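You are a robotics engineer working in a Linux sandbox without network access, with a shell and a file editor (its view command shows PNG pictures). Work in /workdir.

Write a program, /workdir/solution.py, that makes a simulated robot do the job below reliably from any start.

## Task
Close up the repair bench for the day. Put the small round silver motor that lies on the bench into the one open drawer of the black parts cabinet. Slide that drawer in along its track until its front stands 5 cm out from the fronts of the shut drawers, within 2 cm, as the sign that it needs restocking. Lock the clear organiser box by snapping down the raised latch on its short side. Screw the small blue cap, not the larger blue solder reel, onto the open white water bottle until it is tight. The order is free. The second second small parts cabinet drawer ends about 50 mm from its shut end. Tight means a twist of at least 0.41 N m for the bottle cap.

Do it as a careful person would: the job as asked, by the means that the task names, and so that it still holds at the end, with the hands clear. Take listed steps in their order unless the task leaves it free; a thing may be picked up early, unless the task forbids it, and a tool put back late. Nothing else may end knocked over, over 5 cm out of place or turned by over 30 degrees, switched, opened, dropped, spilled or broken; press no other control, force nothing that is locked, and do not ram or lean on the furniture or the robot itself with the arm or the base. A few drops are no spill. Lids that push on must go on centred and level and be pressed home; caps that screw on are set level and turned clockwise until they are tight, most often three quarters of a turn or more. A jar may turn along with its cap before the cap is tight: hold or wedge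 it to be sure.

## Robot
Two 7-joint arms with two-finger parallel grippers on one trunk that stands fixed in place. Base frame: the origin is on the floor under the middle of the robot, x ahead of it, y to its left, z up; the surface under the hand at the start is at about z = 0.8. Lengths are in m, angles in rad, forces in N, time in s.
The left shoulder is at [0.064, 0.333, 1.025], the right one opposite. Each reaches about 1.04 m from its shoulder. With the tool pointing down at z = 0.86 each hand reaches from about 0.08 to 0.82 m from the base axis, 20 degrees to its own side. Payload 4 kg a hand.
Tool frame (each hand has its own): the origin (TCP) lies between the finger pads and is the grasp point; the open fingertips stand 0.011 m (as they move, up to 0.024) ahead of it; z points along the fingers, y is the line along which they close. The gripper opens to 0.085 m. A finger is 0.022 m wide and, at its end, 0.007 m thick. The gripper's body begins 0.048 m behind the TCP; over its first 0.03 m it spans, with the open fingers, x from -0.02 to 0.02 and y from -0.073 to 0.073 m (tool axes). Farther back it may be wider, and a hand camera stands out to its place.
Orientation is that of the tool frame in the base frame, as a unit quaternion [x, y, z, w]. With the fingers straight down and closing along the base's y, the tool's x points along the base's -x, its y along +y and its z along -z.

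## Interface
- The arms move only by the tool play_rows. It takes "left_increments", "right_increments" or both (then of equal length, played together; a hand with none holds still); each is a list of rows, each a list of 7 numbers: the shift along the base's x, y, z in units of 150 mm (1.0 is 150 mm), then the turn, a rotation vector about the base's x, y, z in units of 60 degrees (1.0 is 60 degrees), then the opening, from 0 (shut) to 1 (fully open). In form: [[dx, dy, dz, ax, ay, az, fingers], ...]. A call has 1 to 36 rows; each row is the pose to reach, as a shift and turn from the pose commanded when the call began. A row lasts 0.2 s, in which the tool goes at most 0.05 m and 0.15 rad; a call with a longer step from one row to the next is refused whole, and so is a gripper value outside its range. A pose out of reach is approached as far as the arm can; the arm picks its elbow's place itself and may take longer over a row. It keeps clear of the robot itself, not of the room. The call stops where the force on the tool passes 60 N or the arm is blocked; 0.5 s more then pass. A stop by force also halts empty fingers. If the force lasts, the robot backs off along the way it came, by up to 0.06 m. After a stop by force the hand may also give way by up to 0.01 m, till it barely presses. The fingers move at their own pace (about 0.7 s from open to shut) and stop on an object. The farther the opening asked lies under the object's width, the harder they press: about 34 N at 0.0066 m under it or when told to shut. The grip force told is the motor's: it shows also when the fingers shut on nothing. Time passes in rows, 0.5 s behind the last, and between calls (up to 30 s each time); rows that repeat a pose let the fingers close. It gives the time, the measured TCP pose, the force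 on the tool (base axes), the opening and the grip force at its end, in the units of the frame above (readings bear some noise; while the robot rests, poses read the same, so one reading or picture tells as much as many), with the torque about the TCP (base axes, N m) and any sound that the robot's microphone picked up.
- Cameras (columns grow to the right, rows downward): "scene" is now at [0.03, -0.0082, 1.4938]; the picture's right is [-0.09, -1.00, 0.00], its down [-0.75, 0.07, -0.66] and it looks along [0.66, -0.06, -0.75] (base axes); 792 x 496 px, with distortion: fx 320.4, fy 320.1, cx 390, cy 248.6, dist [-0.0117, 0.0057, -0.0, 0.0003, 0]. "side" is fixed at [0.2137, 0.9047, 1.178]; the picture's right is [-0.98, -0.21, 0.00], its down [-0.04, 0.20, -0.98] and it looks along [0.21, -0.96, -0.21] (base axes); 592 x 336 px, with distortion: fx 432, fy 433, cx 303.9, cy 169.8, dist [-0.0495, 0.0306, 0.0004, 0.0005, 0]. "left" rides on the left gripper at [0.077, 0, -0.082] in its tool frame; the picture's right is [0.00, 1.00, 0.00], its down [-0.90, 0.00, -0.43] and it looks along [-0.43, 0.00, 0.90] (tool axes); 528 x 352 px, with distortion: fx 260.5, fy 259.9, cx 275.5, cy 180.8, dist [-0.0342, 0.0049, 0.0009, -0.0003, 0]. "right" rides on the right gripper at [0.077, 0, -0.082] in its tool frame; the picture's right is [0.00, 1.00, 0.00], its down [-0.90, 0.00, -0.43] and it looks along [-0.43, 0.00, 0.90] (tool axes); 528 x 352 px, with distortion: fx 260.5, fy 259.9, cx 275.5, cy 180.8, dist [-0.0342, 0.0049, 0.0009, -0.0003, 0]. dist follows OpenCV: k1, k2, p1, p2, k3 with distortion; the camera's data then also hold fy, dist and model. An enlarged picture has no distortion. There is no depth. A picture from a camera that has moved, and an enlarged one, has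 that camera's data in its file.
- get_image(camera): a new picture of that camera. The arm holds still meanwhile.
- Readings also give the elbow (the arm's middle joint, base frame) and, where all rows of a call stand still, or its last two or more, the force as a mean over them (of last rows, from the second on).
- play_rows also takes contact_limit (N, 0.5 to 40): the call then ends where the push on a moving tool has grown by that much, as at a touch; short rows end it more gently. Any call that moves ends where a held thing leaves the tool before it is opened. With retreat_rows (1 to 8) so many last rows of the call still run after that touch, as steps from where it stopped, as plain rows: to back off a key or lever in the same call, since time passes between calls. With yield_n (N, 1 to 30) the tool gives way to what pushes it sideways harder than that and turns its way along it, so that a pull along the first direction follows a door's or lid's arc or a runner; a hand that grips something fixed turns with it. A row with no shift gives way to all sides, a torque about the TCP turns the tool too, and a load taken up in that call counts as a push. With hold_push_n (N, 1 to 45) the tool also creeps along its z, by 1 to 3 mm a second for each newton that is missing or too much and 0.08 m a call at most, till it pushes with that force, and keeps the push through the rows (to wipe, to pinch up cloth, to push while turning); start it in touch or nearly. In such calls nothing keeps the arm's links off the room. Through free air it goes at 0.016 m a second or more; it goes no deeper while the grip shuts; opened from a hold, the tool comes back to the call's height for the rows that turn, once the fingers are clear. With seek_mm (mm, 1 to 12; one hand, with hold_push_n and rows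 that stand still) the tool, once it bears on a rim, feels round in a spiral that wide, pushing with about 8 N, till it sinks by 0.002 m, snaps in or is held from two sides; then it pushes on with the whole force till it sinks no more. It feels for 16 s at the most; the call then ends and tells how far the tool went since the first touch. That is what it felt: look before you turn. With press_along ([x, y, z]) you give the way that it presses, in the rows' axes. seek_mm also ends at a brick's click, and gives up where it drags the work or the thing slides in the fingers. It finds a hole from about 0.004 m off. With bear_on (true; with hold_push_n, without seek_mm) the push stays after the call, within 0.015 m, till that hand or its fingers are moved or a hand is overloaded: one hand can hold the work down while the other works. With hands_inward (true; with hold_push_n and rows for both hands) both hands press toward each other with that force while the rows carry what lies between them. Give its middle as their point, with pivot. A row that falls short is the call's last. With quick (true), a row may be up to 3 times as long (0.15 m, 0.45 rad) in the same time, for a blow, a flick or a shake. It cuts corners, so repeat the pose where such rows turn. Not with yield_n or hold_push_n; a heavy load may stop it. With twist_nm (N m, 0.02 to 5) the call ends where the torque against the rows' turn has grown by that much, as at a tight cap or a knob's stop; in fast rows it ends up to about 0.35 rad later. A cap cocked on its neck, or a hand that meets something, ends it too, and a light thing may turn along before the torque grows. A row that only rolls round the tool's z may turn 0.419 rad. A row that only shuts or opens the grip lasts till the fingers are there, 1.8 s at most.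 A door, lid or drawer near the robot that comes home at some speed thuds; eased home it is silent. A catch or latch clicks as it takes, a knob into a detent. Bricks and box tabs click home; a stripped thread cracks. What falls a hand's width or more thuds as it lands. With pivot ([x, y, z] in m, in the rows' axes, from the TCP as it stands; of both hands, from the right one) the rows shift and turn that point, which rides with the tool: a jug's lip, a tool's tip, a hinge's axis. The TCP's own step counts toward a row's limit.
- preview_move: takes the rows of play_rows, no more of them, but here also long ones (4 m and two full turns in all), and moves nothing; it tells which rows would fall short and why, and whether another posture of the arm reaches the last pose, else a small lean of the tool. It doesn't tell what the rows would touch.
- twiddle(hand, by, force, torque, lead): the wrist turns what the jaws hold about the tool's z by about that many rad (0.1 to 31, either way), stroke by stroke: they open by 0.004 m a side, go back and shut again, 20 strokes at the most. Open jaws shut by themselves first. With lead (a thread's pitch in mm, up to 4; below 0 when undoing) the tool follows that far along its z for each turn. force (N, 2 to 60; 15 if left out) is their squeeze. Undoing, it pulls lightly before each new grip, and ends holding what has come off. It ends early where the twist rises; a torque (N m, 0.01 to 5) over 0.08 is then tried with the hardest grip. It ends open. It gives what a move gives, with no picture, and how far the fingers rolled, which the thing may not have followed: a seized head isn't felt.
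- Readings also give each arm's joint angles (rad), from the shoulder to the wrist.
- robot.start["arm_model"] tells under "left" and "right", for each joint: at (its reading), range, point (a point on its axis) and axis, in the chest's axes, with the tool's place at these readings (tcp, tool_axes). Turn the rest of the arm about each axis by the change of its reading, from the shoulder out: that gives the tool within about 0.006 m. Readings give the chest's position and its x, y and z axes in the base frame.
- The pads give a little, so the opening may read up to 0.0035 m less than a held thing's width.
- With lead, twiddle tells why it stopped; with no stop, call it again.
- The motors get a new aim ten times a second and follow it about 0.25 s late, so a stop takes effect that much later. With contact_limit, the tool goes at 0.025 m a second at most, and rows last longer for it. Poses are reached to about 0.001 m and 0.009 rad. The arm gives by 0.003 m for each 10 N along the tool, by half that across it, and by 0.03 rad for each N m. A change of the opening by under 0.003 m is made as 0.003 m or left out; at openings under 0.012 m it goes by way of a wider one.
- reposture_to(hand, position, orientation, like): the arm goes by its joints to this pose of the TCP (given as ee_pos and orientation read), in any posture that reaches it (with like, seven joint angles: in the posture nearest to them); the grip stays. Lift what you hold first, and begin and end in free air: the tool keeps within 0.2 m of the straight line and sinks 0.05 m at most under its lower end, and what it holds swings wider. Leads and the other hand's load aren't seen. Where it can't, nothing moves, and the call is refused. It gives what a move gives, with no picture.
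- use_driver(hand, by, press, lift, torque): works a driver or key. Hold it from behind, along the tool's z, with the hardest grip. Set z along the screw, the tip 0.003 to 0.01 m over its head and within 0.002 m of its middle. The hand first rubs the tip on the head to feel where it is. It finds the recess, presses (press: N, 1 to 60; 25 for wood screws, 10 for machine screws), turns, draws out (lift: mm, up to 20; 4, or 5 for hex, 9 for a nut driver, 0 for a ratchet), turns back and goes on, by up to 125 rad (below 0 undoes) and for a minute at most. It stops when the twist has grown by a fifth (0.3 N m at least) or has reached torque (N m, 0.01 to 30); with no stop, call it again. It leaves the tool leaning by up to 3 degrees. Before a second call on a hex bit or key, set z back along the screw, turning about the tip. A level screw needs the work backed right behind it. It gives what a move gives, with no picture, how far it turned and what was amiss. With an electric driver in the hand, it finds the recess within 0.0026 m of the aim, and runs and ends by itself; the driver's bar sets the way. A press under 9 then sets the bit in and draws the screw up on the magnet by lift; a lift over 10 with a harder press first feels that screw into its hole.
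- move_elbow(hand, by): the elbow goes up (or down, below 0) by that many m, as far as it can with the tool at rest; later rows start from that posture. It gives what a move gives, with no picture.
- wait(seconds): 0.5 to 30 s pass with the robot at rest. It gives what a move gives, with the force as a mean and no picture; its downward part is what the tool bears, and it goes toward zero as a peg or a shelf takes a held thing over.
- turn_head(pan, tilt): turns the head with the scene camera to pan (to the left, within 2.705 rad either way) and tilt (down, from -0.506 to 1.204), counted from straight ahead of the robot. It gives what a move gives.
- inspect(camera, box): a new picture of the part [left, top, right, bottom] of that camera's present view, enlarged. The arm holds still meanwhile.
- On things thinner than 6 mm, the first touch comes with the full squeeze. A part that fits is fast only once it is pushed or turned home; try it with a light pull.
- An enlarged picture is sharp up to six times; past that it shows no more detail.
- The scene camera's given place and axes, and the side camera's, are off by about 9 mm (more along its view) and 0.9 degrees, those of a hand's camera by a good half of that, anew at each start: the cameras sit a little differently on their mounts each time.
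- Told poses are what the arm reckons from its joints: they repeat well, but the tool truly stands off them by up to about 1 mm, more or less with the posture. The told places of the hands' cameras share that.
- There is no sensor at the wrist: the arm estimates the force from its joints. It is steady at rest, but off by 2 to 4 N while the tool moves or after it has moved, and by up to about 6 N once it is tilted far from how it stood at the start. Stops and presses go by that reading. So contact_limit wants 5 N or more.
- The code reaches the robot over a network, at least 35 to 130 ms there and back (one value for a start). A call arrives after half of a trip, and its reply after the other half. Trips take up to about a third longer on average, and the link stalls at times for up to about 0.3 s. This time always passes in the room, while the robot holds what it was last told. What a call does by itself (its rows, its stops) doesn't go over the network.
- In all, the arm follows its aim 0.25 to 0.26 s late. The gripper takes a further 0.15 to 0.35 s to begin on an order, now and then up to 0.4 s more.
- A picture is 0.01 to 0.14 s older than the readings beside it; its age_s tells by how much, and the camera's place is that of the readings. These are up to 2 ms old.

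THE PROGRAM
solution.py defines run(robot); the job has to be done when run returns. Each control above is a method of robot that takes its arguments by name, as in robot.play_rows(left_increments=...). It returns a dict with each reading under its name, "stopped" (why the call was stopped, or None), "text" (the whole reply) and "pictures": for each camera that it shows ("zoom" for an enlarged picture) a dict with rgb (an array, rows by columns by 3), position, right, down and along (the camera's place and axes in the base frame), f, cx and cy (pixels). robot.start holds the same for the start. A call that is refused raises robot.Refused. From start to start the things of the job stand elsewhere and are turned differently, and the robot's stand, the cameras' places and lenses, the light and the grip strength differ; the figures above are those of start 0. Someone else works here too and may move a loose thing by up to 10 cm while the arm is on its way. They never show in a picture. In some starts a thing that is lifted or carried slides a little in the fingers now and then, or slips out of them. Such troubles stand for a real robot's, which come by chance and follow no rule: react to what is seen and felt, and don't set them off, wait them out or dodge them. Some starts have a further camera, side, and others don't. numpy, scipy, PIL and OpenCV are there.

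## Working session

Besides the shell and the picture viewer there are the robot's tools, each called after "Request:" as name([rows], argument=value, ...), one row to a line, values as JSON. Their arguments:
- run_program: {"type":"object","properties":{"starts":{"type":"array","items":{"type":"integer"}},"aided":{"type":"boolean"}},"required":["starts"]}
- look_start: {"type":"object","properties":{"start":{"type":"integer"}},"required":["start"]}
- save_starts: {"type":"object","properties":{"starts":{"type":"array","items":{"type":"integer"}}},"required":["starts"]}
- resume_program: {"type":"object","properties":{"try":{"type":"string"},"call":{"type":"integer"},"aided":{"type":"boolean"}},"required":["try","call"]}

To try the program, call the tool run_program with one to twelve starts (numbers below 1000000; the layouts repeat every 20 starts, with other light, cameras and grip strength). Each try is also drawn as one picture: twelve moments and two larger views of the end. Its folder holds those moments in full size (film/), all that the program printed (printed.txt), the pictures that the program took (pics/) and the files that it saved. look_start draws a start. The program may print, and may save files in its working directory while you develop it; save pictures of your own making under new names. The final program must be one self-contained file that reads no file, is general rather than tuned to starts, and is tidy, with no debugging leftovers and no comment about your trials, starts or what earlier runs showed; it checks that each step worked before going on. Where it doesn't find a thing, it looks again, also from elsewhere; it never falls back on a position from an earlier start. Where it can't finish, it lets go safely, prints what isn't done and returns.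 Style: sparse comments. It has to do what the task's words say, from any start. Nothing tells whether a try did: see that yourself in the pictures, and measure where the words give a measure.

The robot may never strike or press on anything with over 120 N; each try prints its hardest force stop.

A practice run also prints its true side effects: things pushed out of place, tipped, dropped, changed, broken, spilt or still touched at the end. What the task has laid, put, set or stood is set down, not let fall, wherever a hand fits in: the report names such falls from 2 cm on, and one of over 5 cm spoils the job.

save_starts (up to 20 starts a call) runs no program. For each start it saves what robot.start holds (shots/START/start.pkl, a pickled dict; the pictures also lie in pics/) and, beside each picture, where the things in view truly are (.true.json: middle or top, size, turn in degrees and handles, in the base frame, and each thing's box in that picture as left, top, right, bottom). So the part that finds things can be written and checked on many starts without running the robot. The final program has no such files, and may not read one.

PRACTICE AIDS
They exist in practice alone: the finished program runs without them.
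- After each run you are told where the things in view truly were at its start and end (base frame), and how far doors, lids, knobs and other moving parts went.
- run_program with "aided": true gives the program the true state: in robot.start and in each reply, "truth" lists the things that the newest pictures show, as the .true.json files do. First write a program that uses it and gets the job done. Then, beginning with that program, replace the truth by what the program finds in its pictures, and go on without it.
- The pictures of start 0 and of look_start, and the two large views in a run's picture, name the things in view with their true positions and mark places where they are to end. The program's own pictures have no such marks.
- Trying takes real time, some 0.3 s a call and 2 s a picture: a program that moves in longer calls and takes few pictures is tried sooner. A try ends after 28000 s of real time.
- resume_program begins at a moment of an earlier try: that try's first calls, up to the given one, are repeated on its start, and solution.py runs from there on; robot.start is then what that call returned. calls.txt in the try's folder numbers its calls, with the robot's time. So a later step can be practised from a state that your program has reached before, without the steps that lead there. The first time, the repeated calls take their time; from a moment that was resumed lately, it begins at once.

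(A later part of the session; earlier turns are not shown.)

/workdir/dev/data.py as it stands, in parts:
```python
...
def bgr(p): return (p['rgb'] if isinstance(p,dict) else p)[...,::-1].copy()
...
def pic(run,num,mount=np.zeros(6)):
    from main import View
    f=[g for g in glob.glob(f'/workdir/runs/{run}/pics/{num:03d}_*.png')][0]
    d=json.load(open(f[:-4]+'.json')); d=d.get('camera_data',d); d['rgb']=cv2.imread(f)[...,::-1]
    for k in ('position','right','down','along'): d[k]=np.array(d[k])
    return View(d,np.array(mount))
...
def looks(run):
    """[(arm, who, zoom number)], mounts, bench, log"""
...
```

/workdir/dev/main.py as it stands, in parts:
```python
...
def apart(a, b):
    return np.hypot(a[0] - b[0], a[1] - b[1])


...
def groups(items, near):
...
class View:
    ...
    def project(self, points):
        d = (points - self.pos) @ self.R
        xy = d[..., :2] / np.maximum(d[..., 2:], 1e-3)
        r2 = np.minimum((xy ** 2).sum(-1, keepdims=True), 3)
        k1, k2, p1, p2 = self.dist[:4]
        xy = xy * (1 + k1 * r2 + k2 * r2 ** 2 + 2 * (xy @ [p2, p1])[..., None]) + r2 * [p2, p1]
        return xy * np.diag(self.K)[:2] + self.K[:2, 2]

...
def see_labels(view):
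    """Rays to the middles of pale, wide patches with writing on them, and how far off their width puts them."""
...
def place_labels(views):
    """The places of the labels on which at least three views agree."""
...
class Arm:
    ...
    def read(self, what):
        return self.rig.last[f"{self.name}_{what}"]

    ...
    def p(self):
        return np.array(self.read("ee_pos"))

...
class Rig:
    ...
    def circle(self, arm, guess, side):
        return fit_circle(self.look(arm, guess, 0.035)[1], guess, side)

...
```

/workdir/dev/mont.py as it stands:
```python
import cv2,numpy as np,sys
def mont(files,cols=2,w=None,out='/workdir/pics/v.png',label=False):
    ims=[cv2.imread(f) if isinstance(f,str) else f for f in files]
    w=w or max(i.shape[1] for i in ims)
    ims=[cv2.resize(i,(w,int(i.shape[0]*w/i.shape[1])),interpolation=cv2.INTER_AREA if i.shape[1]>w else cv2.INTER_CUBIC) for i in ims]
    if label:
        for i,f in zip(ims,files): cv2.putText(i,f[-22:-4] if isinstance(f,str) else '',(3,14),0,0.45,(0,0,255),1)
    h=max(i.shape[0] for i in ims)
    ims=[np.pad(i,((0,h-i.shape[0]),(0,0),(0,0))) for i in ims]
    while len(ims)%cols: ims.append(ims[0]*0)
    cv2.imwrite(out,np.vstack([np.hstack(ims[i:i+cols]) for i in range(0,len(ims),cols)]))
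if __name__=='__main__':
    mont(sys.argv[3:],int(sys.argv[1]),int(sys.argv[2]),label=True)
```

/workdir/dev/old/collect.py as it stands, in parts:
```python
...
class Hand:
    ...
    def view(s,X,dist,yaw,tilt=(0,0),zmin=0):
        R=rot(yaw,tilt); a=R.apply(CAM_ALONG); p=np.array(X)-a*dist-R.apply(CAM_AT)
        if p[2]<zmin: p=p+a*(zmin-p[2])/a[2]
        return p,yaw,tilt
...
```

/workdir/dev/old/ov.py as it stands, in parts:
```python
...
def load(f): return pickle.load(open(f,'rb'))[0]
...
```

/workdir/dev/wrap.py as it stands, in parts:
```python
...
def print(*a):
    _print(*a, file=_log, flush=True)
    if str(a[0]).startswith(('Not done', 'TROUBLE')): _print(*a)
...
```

```bash
cd /workdir/dev && cat p4.py
```

```text
# ---------------------------------------------------------------- the steps

def get_ready(rig):
    """Calibrates both hand cameras and finds the bottle, which the hands have to keep clear of."""
    heights = []
    for arm, other in ((rig.left, rig.right), (rig.right, rig.left)):
        other.park()
        pictures = [rig.robot.start["pictures"][arm.name]]
        for x, y, yaw, lean, toward in CALIBRATION_VIEWS:
            R = attitude(yaw * arm.side, lean, toward * arm.side)
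            distance = (FREE_AIR + R.apply(CAMERA_AT)[2]) / -R.apply(CAMERA_ALONG)[2]
            arm.travel(*camera_pose(np.array([x, y * arm.side, rig.bench]), R, distance))
            pictures.append(rig.picture(arm.name))
        rig.mounts[arm.name], height = calibrate(pictures)
        heights.append(height)
    rig.bench = np.mean(heights)
    rig.bottle = rig.locate(rig.left, NECK)[0].at


def find_latch(rig):
    """The raised latch on one of the box's short sides, or None if looks from over both show none."""
    arm = rig.left
    lid, views = rig.locate(arm, BOX, 0.29)
    ends = [(lid.at + heading(yaw) * (LID_L + 0.003), yaw) for yaw in (lid.yaw, lid.yaw + np.pi)]
    latches = [see_latch(views, *end) for end in ends]
    for hinge, yaw in ends:
        if not any(latches):
            rig.overhead(arm, hinge)
            latches.append(see_latch(rig.look(arm, hinge, 0.07), hinge, yaw))
    return better(*filter(None, latches)) if any(latches) else None


def press_latch(rig, latch):
    """Presses the flap's tip down with the shut fingers until it clicks."""
    arm, out = rig.left, heading(latch.yaw)
    attitudes = [attitude(latch.yaw + np.pi + turn, lean, latch.yaw + np.pi / 2)
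                 for lean in (0, 0.3, -0.3) for turn in (0, 0.3, -0.3, 0.6, -0.6)]
    p, R = rig.roomiest(arm, [(latch.at + 0.023 * out, R) for R in attitudes], 0)
    arm.grip(0)
    arm.travel(p + 0.07 * UP, R)
    latch = see_latch(rig.look(arm, latch.at, 0.06), latch.at, latch.yaw)
    if latch is None:
        raise Trouble("the box is no longer where it was")
    for further in (0, 0.001, 0.002, 0.003):
        p = latch.at + (0.023 - further) * out
        arm.move(p + 0.04 * UP, R)
        reply = arm.slide(p - 3 * further * UP, R, contact_limit=15)
        rig.latch_clicked = "click" in str(reply.get("heard"))
        on_lid = arm.p[2] > p[2] + 0.02
        arm.move(p + 0.04 * UP, R)
        if rig.latch_clicked or on_lid:
            break
    arm.let_go()


def lock_box(rig):
    rig.right.park()
    latch = find_latch(rig)
    if latch is not None:
        press_latch(rig, latch)
        latch = find_latch(rig)
    if latch is not None or not rig.latch_clicked:
        raise Trouble("the latch was not seen and heard to snap down")


def find_drawer(rig):
    """Measures the open drawer from several places before the cabinet."""
    arm = rig.right
    rig.left.park()

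    def measure(target, facing):
        views = []
        for turn, height in CABINET_VIEWS:
            p = at_height(target - 0.28 * heading(facing + turn), rig.bench + height)
            R = attitude(facing + 0.6 * turn, 1.05)
            if arm.ease(p, R) < 0.05:
                continue
            arm.travel(p, R)
            views.append(rig.look(arm, target, 0.15)[1])
            drawer = see_drawer(views)
            if drawer is not None:
                return drawer
        return None

    drawer, surveys = rig.drawer, rig.surveys(arm)
    if drawer is not None:
        drawer = measure(drawer.label + drawer.inward * drawer.out / 2, bearing(drawer.inward))
    while drawer is None:
        survey = next(surveys, None)
        if survey is None:
            raise Trouble("the open drawer was not found")
        cabinet = see_cabinet(survey)
        if cabinet is not None:
            drawer = measure(cabinet, arm.outward(cabinet))
    rig.drawer = drawer
    return drawer


def pick_motor(rig):
    """Gives the height of the grasp over the bench."""
    arm, width = rig.right, 2 * MOTOR_R
    motor, views = rig.locate(arm, MOTOR)
    p, R = rig.best_grasp(arm, motor.at, [motor.yaw, motor.yaw + np.pi], width, views)
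    arm.travel(p + 0.07 * UP, R)
    near = rig.spot(MOTOR, rig.look(arm, motor.at, 0.04), motor.at, 0.045, step=0.0005, strictness=0.45)
    if near is None or apart(near.at, motor.at) > 0.012:
        raise Trouble("the motor is no longer where it was")
    if np.cos(near.yaw - motor.yaw) > 0.9:
        R = spin(near.yaw - motor.yaw) * R
    arm.take(*rig.grasp_pose(near.at, R, width), width)
    arm.lift()
    return arm.taken_at[0][2] - rig.bench


def motor_in_drawer(rig, place, R):
    """Whether something has appeared in the drawer since the first look into it."""
    arm = rig.right
    arm.travel(arm.aloft(place, R), R)
    middle = place + 0.015 * rig.drawer.inward + MOTOR_R * UP
    plan = Plan(rig.look(arm, middle, 0.08), middle, 0.08, 0.0005)
    if rig.empty_drawer is None:
        rig.empty_drawer = plan.light
    inside = plan.mask(block(-0.065, 0.08, 0.04), bearing(rig.drawer.inward))
    change = ramp(np.abs(plan.light - rig.empty_drawer) * inside, 0.1, 0.3)
    return plan.match([(change, ring(0, MOTOR_R), 1)], 0.011).score > 0.25


def store_motor(rig):
    arm = rig.right
    drawer = rig.drawer or find_drawer(rig)
    R = attitude(bearing(drawer.inward), 0.44)
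    place = drawer.label + 0.052 * drawer.inward - FLOOR_UNDER_LABEL * UP
    if motor_in_drawer(rig, place, R):
        return
    grasp_height = pick_motor(rig)
    arm.travel(place + 0.1 * UP, R)
    arm.check_load(2 * MOTOR_R)
    arm.slide(place + (grasp_height + 0.002) * UP, R, contact_limit=6)
    if arm.p[2] > place[2] + grasp_height + 0.02:
        raise Trouble("the hand was stopped above the drawer")
    arm.check_load(2 * MOTOR_R)
    arm.release(0.006)
    arm.move(place + 0.1 * UP, R, speed=0.05)
    arm.let_go()
    if not motor_in_drawer(rig, place, R):
        raise Trouble("the motor is not seen in the drawer")


def set_drawer(rig):
    """Pushes the drawer in by its label, and measures it again."""
    arm = rig.right
    drawer = find_drawer(rig)
    excess = drawer.out - DRAWER_OUT
    if excess > 0.008:
        R = attitude(bearing(drawer.inward), 0.6)
        touch = drawer.label + 0.003 * UP - R.apply([FINGER_W / 2, 0, tip_reach(0)])
        before = touch - 0.025 * drawer.inward
        arm.grip(0)
        arm.travel(before, R)
        arm.slide(touch + excess * drawer.inward, R, contact_limit=25)
        arm.move(before, R)
        arm.let_go()
        drawer = find_drawer(rig)
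    if abs(drawer.out - DRAWER_OUT) > 0.014:
        raise Trouble(f"the drawer stands {drawer.out * 100:.1f} cm out")


def cap_grasp(rig, cap, views):
    """The cap's middle, and the left hand's pose to take it across its width."""
    arm = rig.left
    if cap.yaw is None:
        turns = sorted(np.arange(-2.4, 2.5, 0.2), key=lambda a: abs(a - 1))
        middle, yaws = cap.at, arm.outward(cap.at) + np.array(turns)
    else:
        middle, yaws = at_height(cap.at, rig.bench + CAP_R), [cap.yaw, cap.yaw + np.pi]
    return middle, *rig.best_grasp(arm, middle, yaws, 2 * CAP_R, views)


def carry_cap(rig, middle, p, R):
    """Moves the cap to an open place, which it gives."""
    arm, width = rig.left, 2 * CAP_R
    place = at_height(rig.clear_place(arm, middle), middle[2])
    turns = [spin(yaw - camera_yaw(R)) for yaw in (TIPPING_YAW - np.pi, TIPPING_YAW)]
    end, end_R = rig.roomiest(arm, [(place + turn.apply(p - middle), turn * R) for turn in turns], width + 0.016)
    arm.travel(p + 0.05 * UP, R)
    arm.take(p, R, width)
    end[2] = arm.p[2]
    arm.lift()
    arm.travel(end + 0.05 * UP, end_R)
    arm.set_down(end, end_R)
    arm.let_go()
    return place


def tip_cap(rig, cap):
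    """Tips the cap over by a quarter, with half a turn of the hand about an axis that leans by 45 degrees."""
    arm, width = rig.right, 2 * CAP_R
    yaw = TIPPING_YAW if cap.yaw is None else cap.yaw + np.pi * (np.cos(cap.yaw - TIPPING_YAW) < 0)
    on_side = at_height(cap.at, rig.bench + CAP_R)
    p, R = rig.grasp_pose(cap.at, attitude(yaw, 0.95), width)
    half = Rot.from_rotvec(np.pi / 2 * (heading(yaw) - UP) / np.sqrt(2))
    start, end = (p, R), (on_side + (half * half).apply(p - cap.at), half * half * R)
    arm.travel(cap.at + 0.1 * UP, attitude(yaw))
    if cap.yaw is not None:
        # Turned round first, so that a second tipping goes on where the first one left off.
        start, end = end, start
        arm.take(*rig.grasp_pose(on_side, attitude(yaw), width), width)
        arm.lift()
        arm.roll(np.pi)
        arm.set_down(arm.taken_at[0], arm.R)
        arm.lift()
    arm.move(start[0] + 0.06 * UP, start[1])
    arm.take(*start, width)
    arm.move(start[0] + 0.02 * UP, speed=0.05)
    arm.move(cap.at + 0.042 * UP, half * R)
    arm.move(end[0] + 0.02 * UP, end[1])
    arm.set_down(*end)
    arm.lift()
    arm.let_go()


def right_cap(rig, place):
    """Tips the cap at this open place until it stands on its open end."""
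    rig.left.park()
    for _ in range(3):
        cap, views = rig.locate(rig.right, CAP, known=place)
        if is_upright(cap, views) or apart(cap.at, place) > 0.04:
            break
        tip_cap(rig, cap)
    rig.right.park()


def ready_cap(rig):
    """Sees to it that the cap stands upright where it can be taken from straight above; gives that grasp."""
    place = None
    for _ in range(3):
        cap, views = rig.locate(rig.left, CAP, known=place)
        middle, p, R = cap_grasp(rig, cap, views)
        upright = is_upright(cap, views)
        if upright and R.apply(UP)[2] < -0.999:
            return middle, p, R
        place = carry_cap(rig, middle, p, R)
        if not upright:
            right_cap(rig, place)
    raise Trouble("the cap could not be stood upright")


def cap_in_hand(rig, held):
    """Where the cap's middle is seen in the tool's frame, if it is about at `held`."""
    arm = rig.left
    rig.call("wait", seconds=0.5)
    guess = arm.p + arm.R.apply(held)
    middle, tilt = fit_held_cap(rig.look(arm, guess, 0.035)[1], guess, arm.R.apply([0, 1, 0]))
    if abs(tilt) > 0.12 or np.linalg.norm(middle - guess) > 0.01:
        raise Trouble("the cap sits badly in the fingers")
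    return arm.R.inv().apply(middle - arm.p)


def pick_cap(rig):
    """Gives the cap's middle in the tool's frame: as it was taken, and as the camera then saw it."""
    arm, width = rig.left, 2 * CAP_R
    middle, p, R = ready_cap(rig)
    arm.travel(p + (HOVER - 0.01) * UP, R)
    middle = at_height(rig.circle(arm, at_height(middle, rig.bench + CAP_EDGE_Z), 1), middle[2])
    arm.take(*rig.grasp_pose(middle, R, width), width)
    held = arm.R.inv().apply(middle - arm.p) * [1, 0, 1]
    seen = cap_in_hand(rig, held)
    arm.lift()
    return held, seen


def wound_back(arm, p):
    """Fingers down over `p`, with the wrist at the start of its clockwise range."""
    return attitude(arm.outward(p) + 2.6)


def centre_on_neck(rig):
    """Measures the neck from opposite sides, which also shows what is left of the camera's error."""
    arm = rig.left
    neck, seen = rig.locate(arm, NECK, known=rig.bottle)[0].at, []
    for turn in (np.pi, 0):
        arm.travel(neck + HOVER * UP, spin(-turn) * wound_back(arm, neck))
        seen.append(rig.circle(arm, neck, -1))
    error = (seen[0] - seen[1]) / 2
    if np.linalg.norm(error) > 0.0035:
        raise Trouble("the bottle moved while it was measured")
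    rig.shift_camera(arm, error)
    rig.bottle = seen[1] + error


def start_cap(rig):
    """Sets the cap on the neck and runs it on a little."""
    arm = rig.left
    rig.right.park()
    centre_on_neck(rig)
    held, seen = pick_cap(rig)
    R = wound_back(arm, rig.bottle)
    arm.travel(rig.bottle + HOVER * UP, R)
    arm.check_load(2 * CAP_R)
    rig.bottle = rig.circle(arm, rig.bottle, -1)
    held += (cap_in_hand(rig, seen) - seen) * [1, 0, 1]
    on_rim = at_height(rig.bottle, rig.bench + RIM_Z + CAP_H / 2) - R.apply(held)
    seated, missed = on_rim[2] - 0.006, on_rim[2] - 0.017
    arm.settle(on_rim + 0.008 * UP, R)
    arm.slide(on_rim - 0.02 * UP, R, contact_limit=6)
    for reach in (3, 5):
        arm.check_load(2 * CAP_R)
        if arm.p[2] < missed:
            break
        if arm.p[2] > seated:
            arm.play(STILL, hold_push_n=8, seek_mm=reach)
        arm.roll(1.2, hold_push_n=8, pivot=floats(arm.R.apply(held)))
    if not missed < arm.p[2] < seated and not arm.is_held_down():
        raise Trouble("the cap did not go down on the neck")
    rig.bottle, rig.cap_started = arm.p, True
    arm.release()


def hold_bottle(rig):
    """Takes the bottle by its shoulder with the level right hand, while the left one watches."""
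    arm, watcher = rig.right, rig.left
    capped = rig.locate(watcher, CAPPED, known=rig.bottle)[0]
    top = rig.circle(watcher, at_height(capped.at, rig.bench + CAPPED_Z), 1)
    rig.bottle = hold = at_height(top, rig.bench + SHOULDER_Z)
    sides = arm.outward(hold) + np.arange(0.3, 1.35, 0.1)
    R = arm.easiest([(hold, attitude(a - np.pi, np.pi / 2, a)) for a in sides])[1]
    beyond = bearing(R.apply(UP)) + np.array([0, 0.4, -0.4, 0.8, -0.8])
    watcher.travel(*watcher.easiest([(hold + 0.18 * heading(a) + 0.18 * UP, attitude(a)) for a in beyond]))
    arm.travel(hold + 0.23 * UP, R)
    plan = Plan(rig.look(watcher, top, 0.04), top, 0.02, 0.0005)
    if plan.blue[plan.distances(top) < CAP_R].mean() < 0.8:
        raise Trouble("the bottle is no longer where it was")
    arm.move(hold + 0.13 * UP, R, speed=0.12)
    for _ in range(3):
        arm.grip(OPEN)
        arm.slide(hold, R, contact_limit=10)
        if arm.p[2] > hold[2] + 0.016:
            break
        arm.grip(0)
        if arm.width > 2 * BOTTLE_R - 0.007 and arm.p[2] < hold[2] + 0.008:
            return
    raise Trouble("the right hand did not get hold of the bottle")


def turn_cap(rig, top):
    """One stroke of the left wrist; gives the twist that the cap held at its end."""
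    arm = rig.left
    R = wound_back(arm, top)
    arm.grip(2 * CAP_R + 0.016)
    arm.move(top + 0.03 * UP, R)
    arm.move(top + 0.009 * UP, R, contact_limit=10)
    arm.grip(0)
    arm.check_load(2 * CAP_R)
    slack = arm.twist()
    if any(arm.roll(2.2, twist_nm=0.35, hold_push_n=5)["stopped"] for _ in range(2)):
        for _ in range(10):
            if arm.twist() - slack > TWIST:
                break
            arm.roll(0.06)
    held = arm.twist()
    arm.release()
    return held - arm.twist()


def cap_bottle(rig):
    arm = rig.left
    if not rig.cap_started:
        start_cap(rig)
    hold_bottle(rig)
    top = at_height(rig.bottle, rig.bench + CAPPED_Z)
    for _ in range(4):
        arm.travel(top + HOVER * UP, wound_back(arm, top))
        top = rig.circle(arm, top, 1)
        if turn_cap(rig, top) > TIGHT:
            return
    raise Trouble("the cap did not come tight")


def clear_hands(rig):
    """Lets go of everything and moves both hands aside; gives whether that worked."""
    for _ in range(3):
        try:
            for arm in (rig.left, rig.right):
                arm.let_go()
                arm.park()
            return True
        except Trouble:
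            continue
    return False


def attempt(rig, step, what):
    """Runs a step, afresh after each trouble; gives whether it is done."""
    for _ in range(TRIES):
        try:
            step(rig)
            return True
        except (Trouble, ValueError, IndexError, cv2.error) as trouble:
            reason = trouble
        finally:
            clear_hands(rig)
    print(f"Not done: {what} ({reason}).")
    return False


def run(robot):
    rig = Rig(robot)
    if attempt(rig, get_ready, "any part of the job"):
        attempt(rig, lock_box, "locking the organiser box")
        attempt(rig, store_motor, "putting the motor into the drawer")
        attempt(rig, set_drawer, "setting the drawer 5 cm out")
        attempt(rig, cap_bottle, "screwing the cap on tight")
    if not clear_hands(rig):
        print("Not done: moving the hands clear.")
```

```bash
cd /workdir/dev && cat wrap.py data.py t_drawer.py t_lab4.py; ls ../runs | tail -40
```

```text
# ======== development logging
import traceback as _tb
np.set_printoptions(precision=4, suppress=True, linewidth=200)
_T = {}
_log = open('log.txt', 'w')
_print = print
def print(*a):
    _print(*a, file=_log, flush=True)
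    if str(a[0]).startswith(('Not done', 'TROUBLE')): _print(*a)
def _note(r):
    for t in r.get("truth") or []: _T[t["name"]] = t
    return r
_call = Rig.call
_n = [0]
def _lcall(self, name, **kw):
    r = _call(self, name, **kw); _n[0] += 1
    h = kw.get("hand") or ("right" if "right_increments" in kw else "left")
    opts = {k: v for k, v in kw.items() if k in ("contact_limit", "hold_push_n", "twist_nm", "seek_mm")}
    if opts or r["stopped"] or r.get("heard") or name == "wait" or globals().get("VERBOSE"):
        print(f"   t={r['time']:.0f} {name[:5]} {h[0]} {opts} p={np.array(r[h+'_ee_pos'])} w={r[h+'_gripper_width']} F={r[h+'_wrist_force']} Tz={r[h+'_wrist_torque'][2]} q7={r[h+'_joint angles'][6]}", r.get("heard") or "", (r["stopped"] or "")[:90])
    return r
Rig.call = _lcall
def _wrap(owner, name, show):
    f = owner[name] if isinstance(owner, dict) else getattr(owner, name)
    def g(*a, **k):
        r = f(*a, **k); s = show(r, a, k)
        if s: print("  ", name, s)
        return r
    g.__name__ = name
    owner.__setitem__(name, g) if isinstance(owner, dict) else setattr(owner, name, g)
_G = globals()
_enl = Rig.enlarged
_k = [0]
def _look(self, arm, at, half, _f=Rig.look):
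    r = _f(self, arm, at, half); print("   look", arm.name, _tb.extract_stack()[-2].name, "t=%.1f" % self.last["time"]); return r
Rig.look = _look
_match = Plan.match
_last = [None]
def _lmatch(self, *a, **k):
    _last[0] = _match(self, *a, **k); return _last[0]
Plan.match = _lmatch
_better = better
def better(*f):
    _last[0] = _better(*f); return _last[0]
_wrap(Rig, "spot", lambda r, a, k: f"{a[1].name} {_last[0].score:.2f} {_last[0].at} yaw {_last[0].yaw and round(_last[0].yaw, 2)}" + ("" if r else " NO"))
_wrap(Rig, "clear_place", lambda r, a, k: f"{r}")
_wrap(_G, "cap_in_hand", lambda r, a, k: f"{r*1000} moved {(r-a[1])*1000}")
_wrap(_G, "is_upright", lambda r, a, k: f"{r}")
_wrap(_G, "turn_cap", lambda r, a, k: f"twist {r:.2f}")
_wrap(_G, "motor_in_drawer", lambda r, a, k: f"{r} {_last[0].score:.2f}")
_wrap(_G, "see_latch", lambda r, a, k: f"{_last[0].score:.2f} {_last[0].at}")
_wrap(_G, "fit_circle", lambda r, a, k: f"{r} guess {a[1]}")
_wrap(_G, "see_cabinet", lambda r, a, k: f"{r}")
_wrap(_G, "see_drawer", lambda r, a, k: f"{r}")
_wrap(_G, "calibrate", lambda r, a, k: f"{r[0]} {r[1]:.4f}")
_wrap(Rig, "roomiest", lambda r, a, k: f"{r[0]} z {r[1].apply(UP)} x {r[1].apply([1,0,0])} gap {a[0].clearance(*r, a[3]):.3f}")
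_attempt = attempt
def attempt(rig, step, what):
    def logged(rig):
        print("STEP", step.__name__, "t=%.0f" % rig.last["time"])
        try: return step(rig)
        except Exception as t:
            print("TROUBLE", t, [f"{f.name}:{f.lineno}" for f in _tb.extract_tb(t.__traceback__)][1:]); raise
    logged.__name__ = step.__name__
    return _attempt(rig, logged, what)
import pickle,glob,sys,numpy as np
sys.path.insert(0,'/workdir/dev')
from mont import mont
np.set_printoptions(precision=2,suppress=True,linewidth=170)
def runs(pat='013_*'):
    for f in sorted(glob.glob(f'/workdir/runs/{pat}/data.pkl')):
        D=pickle.load(open(f,'rb')); T={}
        for p in D.values():
            for t in p.get('truth') or []: T[t['name']]=t
        yield f.split('/')[-2],D,T
def bgr(p): return (p['rgb'] if isinstance(p,dict) else p)[...,::-1].copy()
import json,cv2,os
def pic(run,num,mount=np.zeros(6)):
    from main import View
    f=[g for g in glob.glob(f'/workdir/runs/{run}/pics/{num:03d}_*.png')][0]
    d=json.load(open(f[:-4]+'.json')); d=d.get('camera_data',d); d['rgb']=cv2.imread(f)[...,::-1]
    for k in ('position','right','down','along'): d[k]=np.array(d[k])
    return View(d,np.array(mount))
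import re
def looks(run):
    """[(arm, who, zoom number)], mounts, bench, log"""
    log=open(f'/workdir/runs/{run}/log.txt').read()
    m=[np.array(x.split(),float) for x in re.findall(r'calibrate \[(.*?)\]',log)]
    bench=np.mean([float(x) for x in re.findall(r'calibrate \[.*?\] ([\d.]+)',log)])
    L=re.findall(r'look (\w+) (\w+) t=',log)
    names=[p.split('/')[-1][:-4] for p in sorted(glob.glob(f'/workdir/runs/{run}/pics/*.png'))]
    pairs=[int(b.split('_')[0]) for a,b,c in zip(names,names[1:],names[2:]+['x_x']) if a.split('_')[1] in('left','right') and b.endswith('zoom') and not c.endswith('zoom')]
    return [(a,w,n) for (a,w),n in zip(L,pairs)],dict(left=m[0],right=m[1]),bench,log
import sys,itertools
from data import *
import main as M
import functools
orig=M.see_labels; cache={}
M.see_labels=lambda v: cache[id(v)] if id(v) in cache else cache.setdefault(id(v),orig(v))
keep=[]
for f in sorted(glob.glob('/workdir/runs/01[79]*/log.txt')+glob.glob('/workdir/runs/02[48]*/log.txt')):
    run=f.split('/')[-2]
    L,mounts,bench,log=looks(run)
    names=sorted((int(p.split('/')[-1].split('_')[0]),p.split('_')[-1][:-4]) for p in glob.glob(f'/workdir/runs/{run}/pics/*.png'))
    pairs=[b[0] for a,b,c in zip(names,names[1:],names[2:]+[(0,'')]) if a[1] in('right','left') and b[1]=='zoom' and c[1]!='zoom']
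    L=[(a,w,n) for (a,w,_),n in zip(L+[(0,0,0)]*0,pairs)]
    sets=[];cur=[]
    for (arm,who,n),res in zip([l for l in L if l[1]=='measure'],re.findall(r'see_drawer (.*)',log)):
        cur.append(n)
        if res!='None' or len(cur)==6: sets.append(cur);cur=[]
    out=[]
    for s in sets[:3]:
        V=[pic(run,n,mounts['right']) for n in s]; keep+=V
        for k in range(3,len(V)+1):
            d=M.see_drawer(V[:k])
            if d: break
        out.append(f"{k}/{len(s)} "+(f"{d.out*1000:.0f} y{d.label[1]*1000:.0f} z{d.label[2]*1000:.0f}" if d else 'NONE'))
    print(run[4:],' | '.join(out),flush=True)
import sys
from data import *
import main as M
ims=[]
for run in sys.argv[1:]:
    L,mounts,bench,log=looks(run)
    names=sorted((int(p.split('/')[-1].split('_')[0]),p.split('_')[-1][:-4]) for p in glob.glob(f'/workdir/runs/{run}/pics/*.png'))
    k=[r!='None' for r in re.findall(r'see_drawer (.*)',log)].index(True)+1
    pairs=[b[0] for a,b,c in zip(names,names[1:],names[2:]+[(0,'')]) if a[1]=='right' and b[1]=='zoom' and c[1]!='zoom'][:k]
    V=[pic(run,n,mounts['right']) for n in pairs]
    print(run,k,(M.place_labels(V)*1000).round().astype(int).tolist())
    for v in V[:3]:
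        im=bgr(v.rgb)
        for ray,far in M.see_labels(v): cv2.circle(im,tuple(int(c) for c in v.project(v.pos+ray*far)),5,(0,0,255),2)
        ims.append(im)
mont(ims,3,480)
019_start50
019_start51
019_start52
019_start53
019_start54
020_start48
021_start55
021_start62
021_start66
022_start61
022_start62
022_start65
023_start62
023_start69
024_start29
024_start68
024_start72
024_start73
024_start74
024_start76
025_start76
026_start76
027_start69
027_start81
027_start84
028_start77
028_start78
028_start79
028_start90
028_start93
028_start95
029_start90
030_start90
031_start90
032_start100
032_start101
032_start102
032_start103
032_start104
032_start95
```

```bash
cd /workdir && for s in 95 102 103 104; do echo == $s; grep -n -i -E "drawer|TROUBLE|cabinet|label" runs/032_start$s/log.txt | cut -c1-220 | head -30; done
```

```text
== 95
31:   see_cabinet [ 0.8602 -0.3672  0.9692]
33:   see_drawer None
35:   see_drawer None
37:   see_drawer None
39:   see_drawer Drawer(label=array([ 0.7561, -0.2802,  0.9873]), inward=array([ 1.    ,  0.0012, -0.    ]), out=np.float64(0.13201032655022737))
40:   look right motor_in_drawer t=221.1
41:   motor_in_drawer False 0.00
51:TROUBLE the right hand does not hold what it should ['store_motor:938', 'pick_motor:913', 'take:612', 'check_load:624']
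53:   look right motor_in_drawer t=266.5
54:   motor_in_drawer False 0.02
65:TROUBLE the hand was stopped above the drawer ['store_motor:943']
69:   look right motor_in_drawer t=347.4
70:   motor_in_drawer False 0.03
81:TROUBLE the hand was stopped above the drawer ['store_motor:943']
85:   look right motor_in_drawer t=429.6
86:   motor_in_drawer False 0.04
97:TROUBLE the hand was stopped above the drawer ['store_motor:943']
101:   look right motor_in_drawer t=512.2
102:   motor_in_drawer False 0.05
113:TROUBLE the hand was stopped above the drawer ['store_motor:943']
117:   look right motor_in_drawer t=595.6
118:   motor_in_drawer False 0.05
129:TROUBLE the hand was stopped above the drawer ['store_motor:943']
132:Not done: putting the motor into the drawer (the hand was stopped above the drawer).
133:STEP set_drawer t=673
135:   see_drawer None
137:   see_drawer None
139:   see_drawer Drawer(label=array([ 0.7627, -0.2804,  1.0046]), inward=array([1.    , 0.0021, 0.    ]), out=np.float64(0.1250730330035264))
143:   see_drawer None
145:   see_drawer None
== 102
31:   see_cabinet [ 0.8335 -0.3672  0.9604]
33:   see_drawer None
35:   see_drawer None
37:   see_drawer None
39:   see_drawer Drawer(label=array([ 0.8849, -0.4251,  0.9321]), inward=array([0.6141, 0.7893, 0.    ]), out=np.float64(0.07784023065722882))
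40:TROUBLE a place is out of the right arm's reach ['store_motor:936', 'g:1245', 'motor_in_drawer:921', 'travel:584']
42:TROUBLE a place is out of the right arm's reach ['store_motor:936', 'g:1245', 'motor_in_drawer:921', 'travel:584']
44:TROUBLE a place is out of the right arm's reach ['store_motor:936', 'g:1245', 'motor_in_drawer:921', 'travel:584']
46:TROUBLE a place is out of the right arm's reach ['store_motor:936', 'g:1245', 'motor_in_drawer:921', 'travel:584']
48:TROUBLE a place is out of the right arm's reach ['store_motor:936', 'g:1245', 'motor_in_drawer:921', 'travel:584']
50:TROUBLE a place is out of the right arm's reach ['store_motor:936', 'g:1245', 'motor_in_drawer:921', 'travel:584']
51:Not done: putting the motor into the drawer (a place is out of the right arm's reach).
52:STEP set_drawer t=227
54:   see_drawer None
56:   see_drawer None
58:   see_drawer None
60:   see_drawer None
62:   see_drawer None
63:   see_cabinet [ 0.8335 -0.3672  0.9604]
65:   see_drawer None
67:   see_drawer None
69:   see_drawer None
71:   see_drawer Drawer(label=array([ 0.8847, -0.4249,  0.9326]), inward=array([ 0.6248,  0.7808, -0.    ]), out=np.float64(0.07572127956120864))
72:TROUBLE a place is out of the right arm's reach ['set_drawer:962', 'travel:584']
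73:STEP set_drawer t=302
75:   see_drawer None
77:   see_drawer None
79:   see_drawer None
81:   see_drawer None
83:   see_drawer None
== 103
31:   see_cabinet [ 0.8543 -0.3661  0.9464]
33:   see_drawer None
35:   see_drawer None
37:   see_drawer None
39:   see_drawer Drawer(label=array([ 0.7656, -0.2785,  0.9975]), inward=array([ 1.    , -0.0017,  0.    ]), out=np.float64(0.11961544433944452))
40:   look right motor_in_drawer t=211.8
41:   motor_in_drawer False 0.00
52:TROUBLE the hand was stopped above the drawer ['store_motor:943']
56:   look right motor_in_drawer t=290.5
57:   motor_in_drawer False 0.01
67:TROUBLE the right hand does not hold what it should ['store_motor:938', 'pick_motor:913', 'take:612', 'check_load:624']
69:   look right motor_in_drawer t=336.5
70:   motor_in_drawer False 0.06
81:TROUBLE the hand was stopped above the drawer ['store_motor:943']
85:   look right motor_in_drawer t=417.1
86:   motor_in_drawer False 0.02
97:TROUBLE the hand was stopped above the drawer ['store_motor:943']
101:   look right motor_in_drawer t=497.5
102:   motor_in_drawer False 0.03
113:TROUBLE the hand was stopped above the drawer ['store_motor:943']
117:   look right motor_in_drawer t=577.9
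118:   motor_in_drawer False 0.03
129:TROUBLE the hand was stopped above the drawer ['store_motor:943']
132:Not done: putting the motor into the drawer (the hand was stopped above the drawer).
133:STEP set_drawer t=654
135:   see_drawer None
137:   see_drawer None
139:   see_drawer Drawer(label=array([ 0.7606, -0.2818,  1.0041]), inward=array([ 1.    , -0.0074,  0.    ]), out=np.float64(0.12418295710463831))
143:   see_drawer None
145:   see_drawer None
== 104
31:   see_cabinet [ 0.8271 -0.3455  1.0068]
33:   see_drawer None
35:   see_drawer None
37:   see_drawer Drawer(label=array([ 0.7093, -0.2828,  1.0056]), inward=array([ 1.    , -0.0048,  0.    ]), out=np.float64(0.1251414332110386))
38:   look right motor_in_drawer t=209.8
39:   motor_in_drawer False 0.00
50:   look right motor_in_drawer t=273.8
51:   motor_in_drawer True 0.59
52:STEP set_drawer t=279
54:   see_drawer None
56:   see_drawer None
58:   see_drawer Drawer(label=array([ 0.7097, -0.2833,  1.0055]), inward=array([ 1.    , -0.0006,  0.    ]), out=np.float64(0.1243253350551504))
62:   see_drawer None
64:   see_drawer None
66:   see_drawer Drawer(label=array([ 0.783 , -0.2834,  1.0048]), inward=array([ 1.    , -0.0048,  0.    ]), out=np.float64(0.0520168404304856))
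```

```bash
cd /workdir/dev && cat > mk_sets.py <<'EOF'
# cache every cabinet measure (views + truth) of the logged runs
from data import *
import main as M, pickle
S=[]
for f in sorted(glob.glob('/workdir/runs/0*/log.txt')):
    run=f.split('/')[-2]
    log=open(f).read()
    if 'see_drawer' not in log or log.count('calibrate [')<2: continue
    try: L,mounts,bench,log=looks(run)
    except Exception as e: print(run,e); continue
    names=sorted((int(p.split('/')[-1].split('_')[0]),p.split('_')[-1][:-4]) for p in glob.glob(f'/workdir/runs/{run}/pics/*.png'))
    pairs=[b[0] for a,b,c in zip(names,names[1:],names[2:]+[(0,'')]) if a[1] in('right','left') and b[1]=='zoom' and c[1]!='zoom']
    who=re.findall(r'look (\w+) (\w+) t=',log)
    it=iter(pairs); cur=[]; kind='fine'; sets=[]
    for line in log.splitlines():
        if 'see_cabinet' in line:
            if cur: sets.append((kind,cur,None)); cur=[]
            kind='coarse'
        m=re.search(r'look (\w+) (\w+) t=',line)
        if m:
            n=next(it,None)
            if m[2]=='measure' and n: cur.append(n)
        if 'see_drawer Drawer' in line:
            sets.append((kind,cur,line)); cur=[]; kind='fine'
    for kind,ns,line in sets:
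        if ns: S.append((run,kind,ns,mounts['right'],line))
    print(run,[(k,len(n)) for k,n,_ in sets])
pickle.dump(S,open('sets.pkl','wb'))
EOF
timeout 300 python mk_sets.py; ls ../runs/032_start102 | head; head -c 600 ../runs/032_start102/printed.txt
```

```text
016_start20 [('coarse', 5), ('fine', 3), ('fine', 3)]
016_start41 [('coarse', 5), ('fine', 3), ('fine', 3)]
016_start42 [('coarse', 3), ('fine', 3), ('fine', 3), ('fine', 3), ('fine', 3)]
017_start41 [('coarse', 4), ('fine', 3), ('fine', 4)]
017_start42 [('coarse', 4), ('fine', 3), ('fine', 3)]
017_start43 [('coarse', 4), ('fine', 3), ('fine', 3)]
017_start44 [('coarse', 4), ('fine', 3), ('fine', 3)]
017_start45 [('coarse', 3), ('fine', 3), ('fine', 3)]
017_start46 [('coarse', 4), ('fine', 3), ('fine', 3)]
019_start47 [('coarse', 4), ('fine', 3), ('fine', 3)]
019_start48 [('coarse', 4), ('fine', 3), ('fine', 3)]
019_start49 [('coarse', 4), ('fine', 5), ('fine', 3)]
019_start50 [('coarse', 4), ('fine', 3), ('fine', 3)]
019_start51 [('coarse', 3), ('fine', 3), ('fine', 3)]
019_start52 [('coarse', 5), ('fine', 3), ('fine', 3)]
019_start53 [('coarse', 4), ('fine', 3), ('fine', 3)]
019_start54 [('coarse', 4), ('fine', 3), ('fine', 3)]
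024_start29 [('coarse', 3), ('fine', 3), ('fine', 3)]
024_start68 [('coarse', 4), ('fine', 3), ('fine', 3)]
024_start72 [('coarse', 3), ('fine', 3), ('fine', 3)]
024_start73 [('coarse', 4), ('fine', 3), ('fine', 3)]
024_start74 [('coarse', 4), ('fine', 3), ('fine', 3)]
024_start76 [('coarse', 4), ('fine', 3), ('fine', 3)]
028_start77 [('coarse', 3), ('fine', 3), ('fine', 3)]
028_start78 [('coarse', 3), ('fine', 3), ('fine', 3)]
028_start79 [('coarse', 4), ('fine', 3), ('fine', 3)]
028_start90 [('coarse', 3), ('fine', 3), ('fine', 3)]
028_start93 [('coarse', 4), ('fine', 3), ('fine', 3)]
028_start95 [('coarse', 6), ('coarse', 6), ('coarse', 6), ('coarse', 6), ('coarse', 6), ('coarse', 6), ('coarse', 6), ('coarse', 6), ('coarse', 6), ('coarse', 6), ('coarse', 6), ('coarse', 6), ('coarse', 6), ('coarse', 6), ('coarse', 6), ('coarse', 6), ('coarse', 6), ('coarse', 6), ('coarse', 6), ('coarse', 6), ('coarse', 6), ('coarse', 6), ('coarse', 6), ('coarse', 6), ('coarse', 6)]
032_start100 [('coarse', 4), ('fine', 3), ('fine', 3)]
032_start101 [('coarse', 4), ('fine', 3), ('fine', 3)]
032_start102 [('coarse', 4), ('fine', 5), ('coarse', 4), ('fine', 5), ('coarse', 4), ('fine', 5), ('coarse', 7), ('fine', 5), ('coarse', 4), ('fine', 5), ('coarse', 4), ('fine', 5), ('coarse', 4)]
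032_start103 [('coarse', 4), ('fine', 3), ('fine', 3)]
032_start104 [('coarse', 3), ('fine', 3), ('fine', 3)]
032_start95 [('coarse', 4), ('fine', 3), ('fine', 3)]
calls.txt
film
film.png
log.txt
pics
printed.txt
solution.py
TROUBLE a place is out of the right arm's reach ['store_motor:936', 'g:1245', 'motor_in_drawer:921', 'travel:584']
TROUBLE a place is out of the right arm's reach ['store_motor:936', 'g:1245', 'motor_in_drawer:921', 'travel:584']
TROUBLE a place is out of the right arm's reach ['store_motor:936', 'g:1245', 'motor_in_drawer:921', 'travel:584']
TROUBLE a place is out of the right arm's reach ['store_motor:936', 'g:1245', 'motor_in_drawer:921', 'travel:584']
TROUBLE a place is out of the right arm's reach ['store_motor:936', 'g:1245', 'motor_in_drawer:921', 'travel:584']
TROUBLE a place is out of
```

```bash
cd /workdir/dev && cat > t_lab5.py <<'EOF'
from data import *
import main as M, pickle
S=pickle.load(open('sets.pkl','rb'))
ims=[]
for run,kind,ns,mount,line in S:
    if run in sys.argv[1:] and not any(r==run and k==kind for r,k in globals().setdefault('done',[])):
        done.append((run,kind))
        V=[pic(run,n,mount) for n in ns]
        print(run,kind,(M.place_labels(V)*1000).round().astype(int).tolist())
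        for v in V[:4] if kind=='coarse' else V[:2]:
            im=bgr(v.rgb)
            for ray,far in M.see_labels(v): cv2.circle(im,tuple(int(c) for c in v.project(v.pos+ray*far)),5,(0,0,255),2)
            ims.append(im)
mont(ims,3,528)
EOF
timeout 200 python t_lab5.py 032_start95 032_start103
```

```text
032_start103 coarse [[885, -379, 1004], [886, -476, 1003], [885, -476, 931], [884, -184, 932], [886, -476, 857], [884, -379, 932], [885, -281, 931], [766, -279, 997], [888, -379, 854], [881, -477, 838]]
032_start103 fine [[886, -184, 1004], [886, -380, 1003], [761, -282, 1004], [879, -472, 1008], [886, -477, 930], [884, -184, 932], [884, -379, 932]]
032_start95 coarse [[888, -377, 1004], [889, -475, 1004], [875, -190, 1014], [889, -475, 931], [890, -475, 857], [888, -182, 930], [888, -377, 931], [887, -280, 932], [756, -280, 987], [891, -377, 855], [884, -476, 841]]
032_start95 fine [[763, -280, 1005], [888, -182, 1004], [889, -378, 1004], [884, -470, 1009], [891, -476, 930], [886, -182, 933], [889, -378, 931]]
```

View /workdir/pics/v.png

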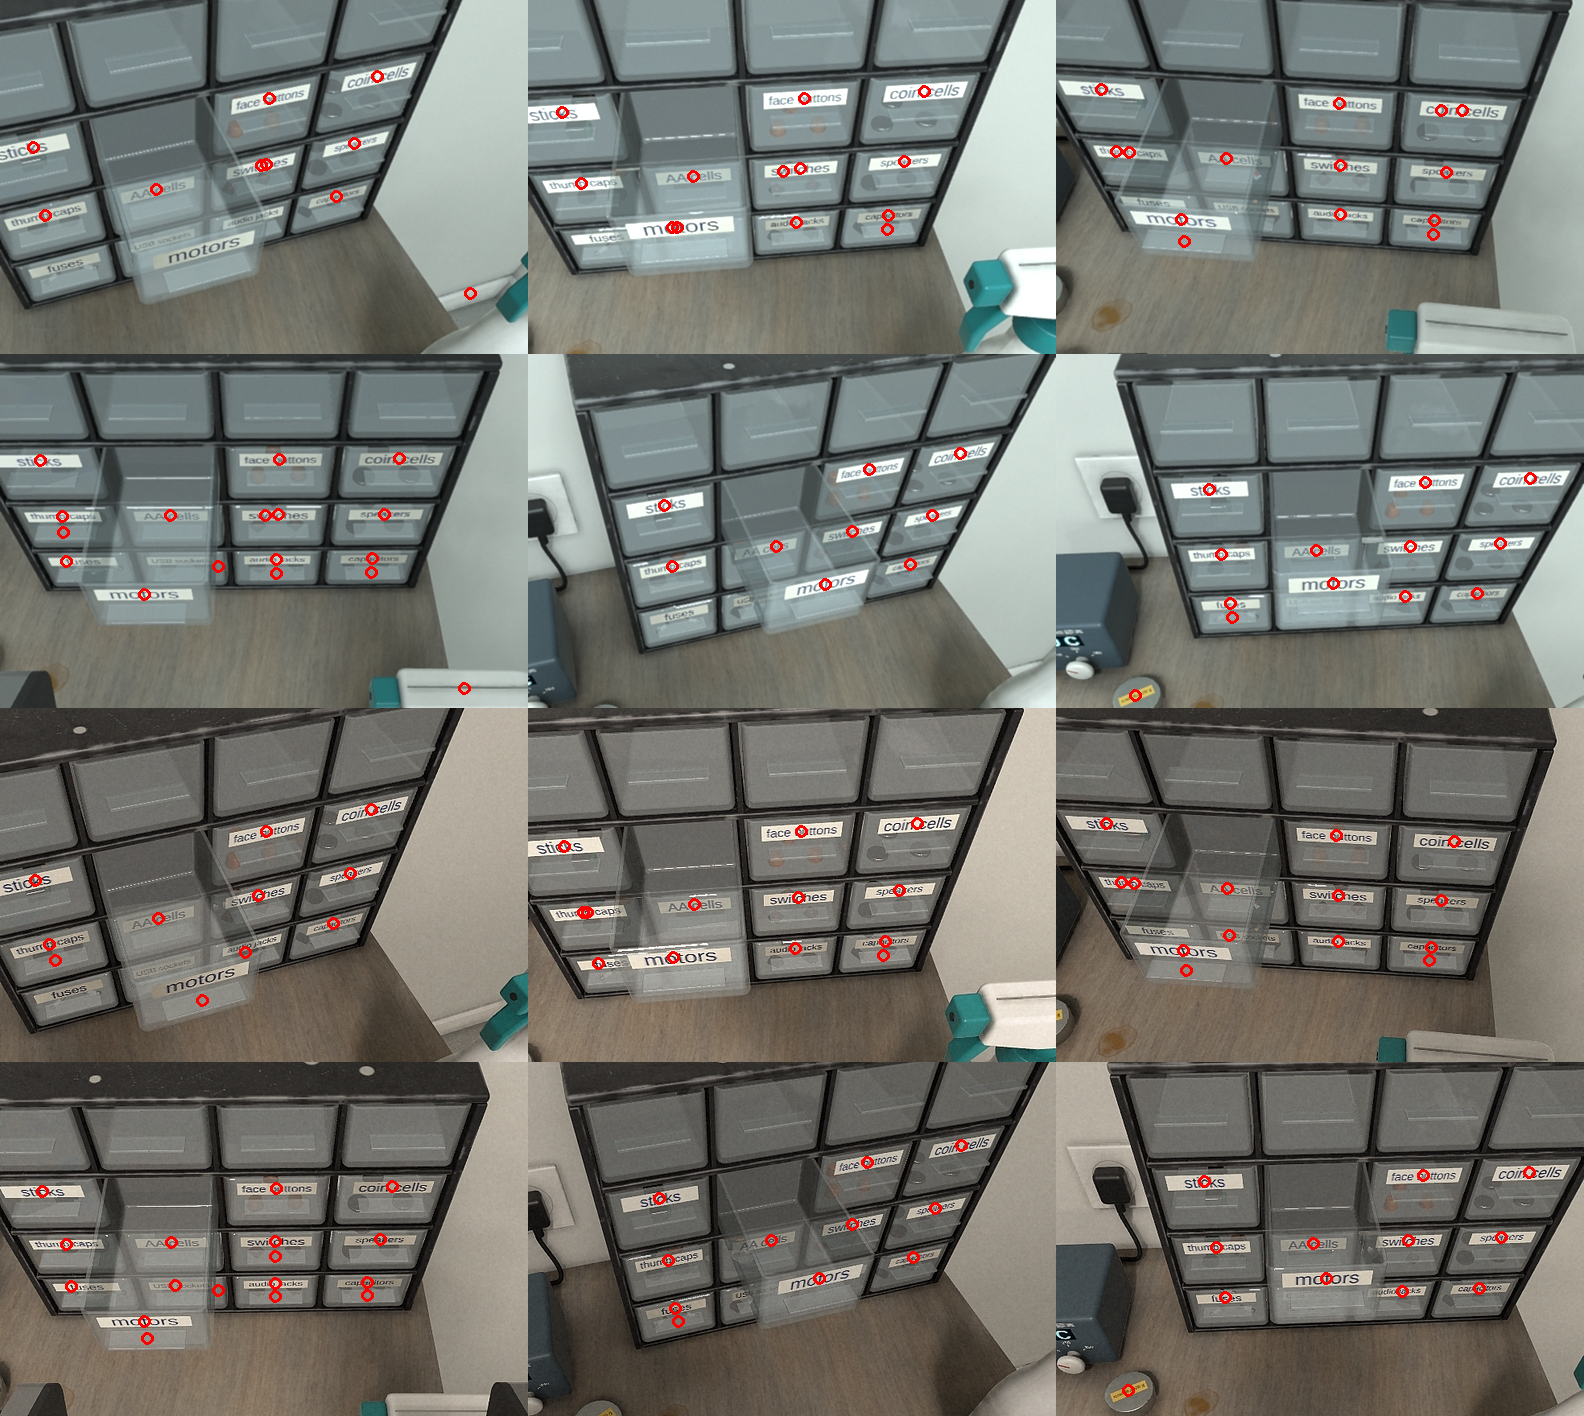

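```bash
cd /workdir/dev && cat > t_lab6.py <<'EOF'
from data import *
import main as M, pickle
S=pickle.load(open('sets.pkl','rb'))
def feats(view):
    grey, found = cv2.cvtColor(view.rgb, cv2.COLOR_RGB2GRAY), []
    for level in range(240, 80, -5):
        mask = (grey > level).astype(np.uint8)
        for contour in cv2.findContours(mask, cv2.RETR_CCOMP, cv2.CHAIN_APPROX_SIMPLE)[0]:
            short, long = sorted(cv2.minAreaRect(contour)[1])
            if 25 < long and 3.2 * short < long < 14 * short and cv2.contourArea(contour) > 0.72 * long * short:
                inside = cv2.fillConvexPoly(np.zeros_like(mask), cv2.convexHull(contour), 1) > 0
                if 0.45 < mask[inside].mean() < 0.95:
                    pixels = np.argwhere(inside)[:, ::-1]
                    lo,hi=np.percentile(grey[inside],[5,80])
                    found.append((*pixels.mean(axis=0), np.sqrt(12 * np.linalg.eigvalsh(np.cov(pixels.T))[1]), lo/hi))
    return [np.median(g,axis=0) for g in M.groups(found, lambda a, b: M.apart(a, b) < 5) if len(g)>2]
out={k:[] for k in('open','shut','under','handle','other')}
runs_=sorted({s[0] for s in S})
for run in runs_:
    ss=[s for s in S if s[0]==run]
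    fine=[s for s in ss if s[1]=='fine' and s[4]]
    if not fine: continue
    lab=np.array(re.search(r'label=array\(\[(.*?)\]',fine[0][4])[1].split(','),float); o=float(re.search(r'float64\((.*?)\)',fine[0][4])[1])
    if o<0.1: continue
    shut=np.array([[lab[0]+o,lab[1]+k*0.0975,z] for k in(1,0,-1,-2) for z in(1.004,.931,.858) if k or z<1])
    for s in (ss[0],fine[0]):
        for n in s[2]:
            v=pic(run,n,s[3])
            for u,w,wd,c in feats(v):
                d=lambda P:np.linalg.norm(v.project(np.atleast_2d(P))-[u,w],axis=1)
                if d(lab).min()<7: k='open'
                elif d(shut).min()<5: k='under' if abs(shut[d(shut).argmin(),1]-lab[1])<.01 else 'shut'
                elif d(np.vstack([shut,lab])+[-.007,0,-.017]).min()<7: k='handle'
                else: k='other'
                out[k].append(c)
for k,v in out.items(): print(k,len(v),np.percentile(v,[0,1,10,50,90,99,100]))
EOF
timeout 550 python t_lab6.py
```

```text
open 203 [0.21 0.22 0.27 0.51 0.6  0.65 0.66]
shut 1654 [0.2  0.24 0.37 0.59 0.67 0.71 0.74]
under 93 [0.53 0.54 0.58 0.7  0.77 0.78 0.79]
handle 226 [0.81 0.83 0.86 0.89 0.92 0.94 0.95]
other 383 [0.19 0.25 0.41 0.63 0.76 0.9  0.95]
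```

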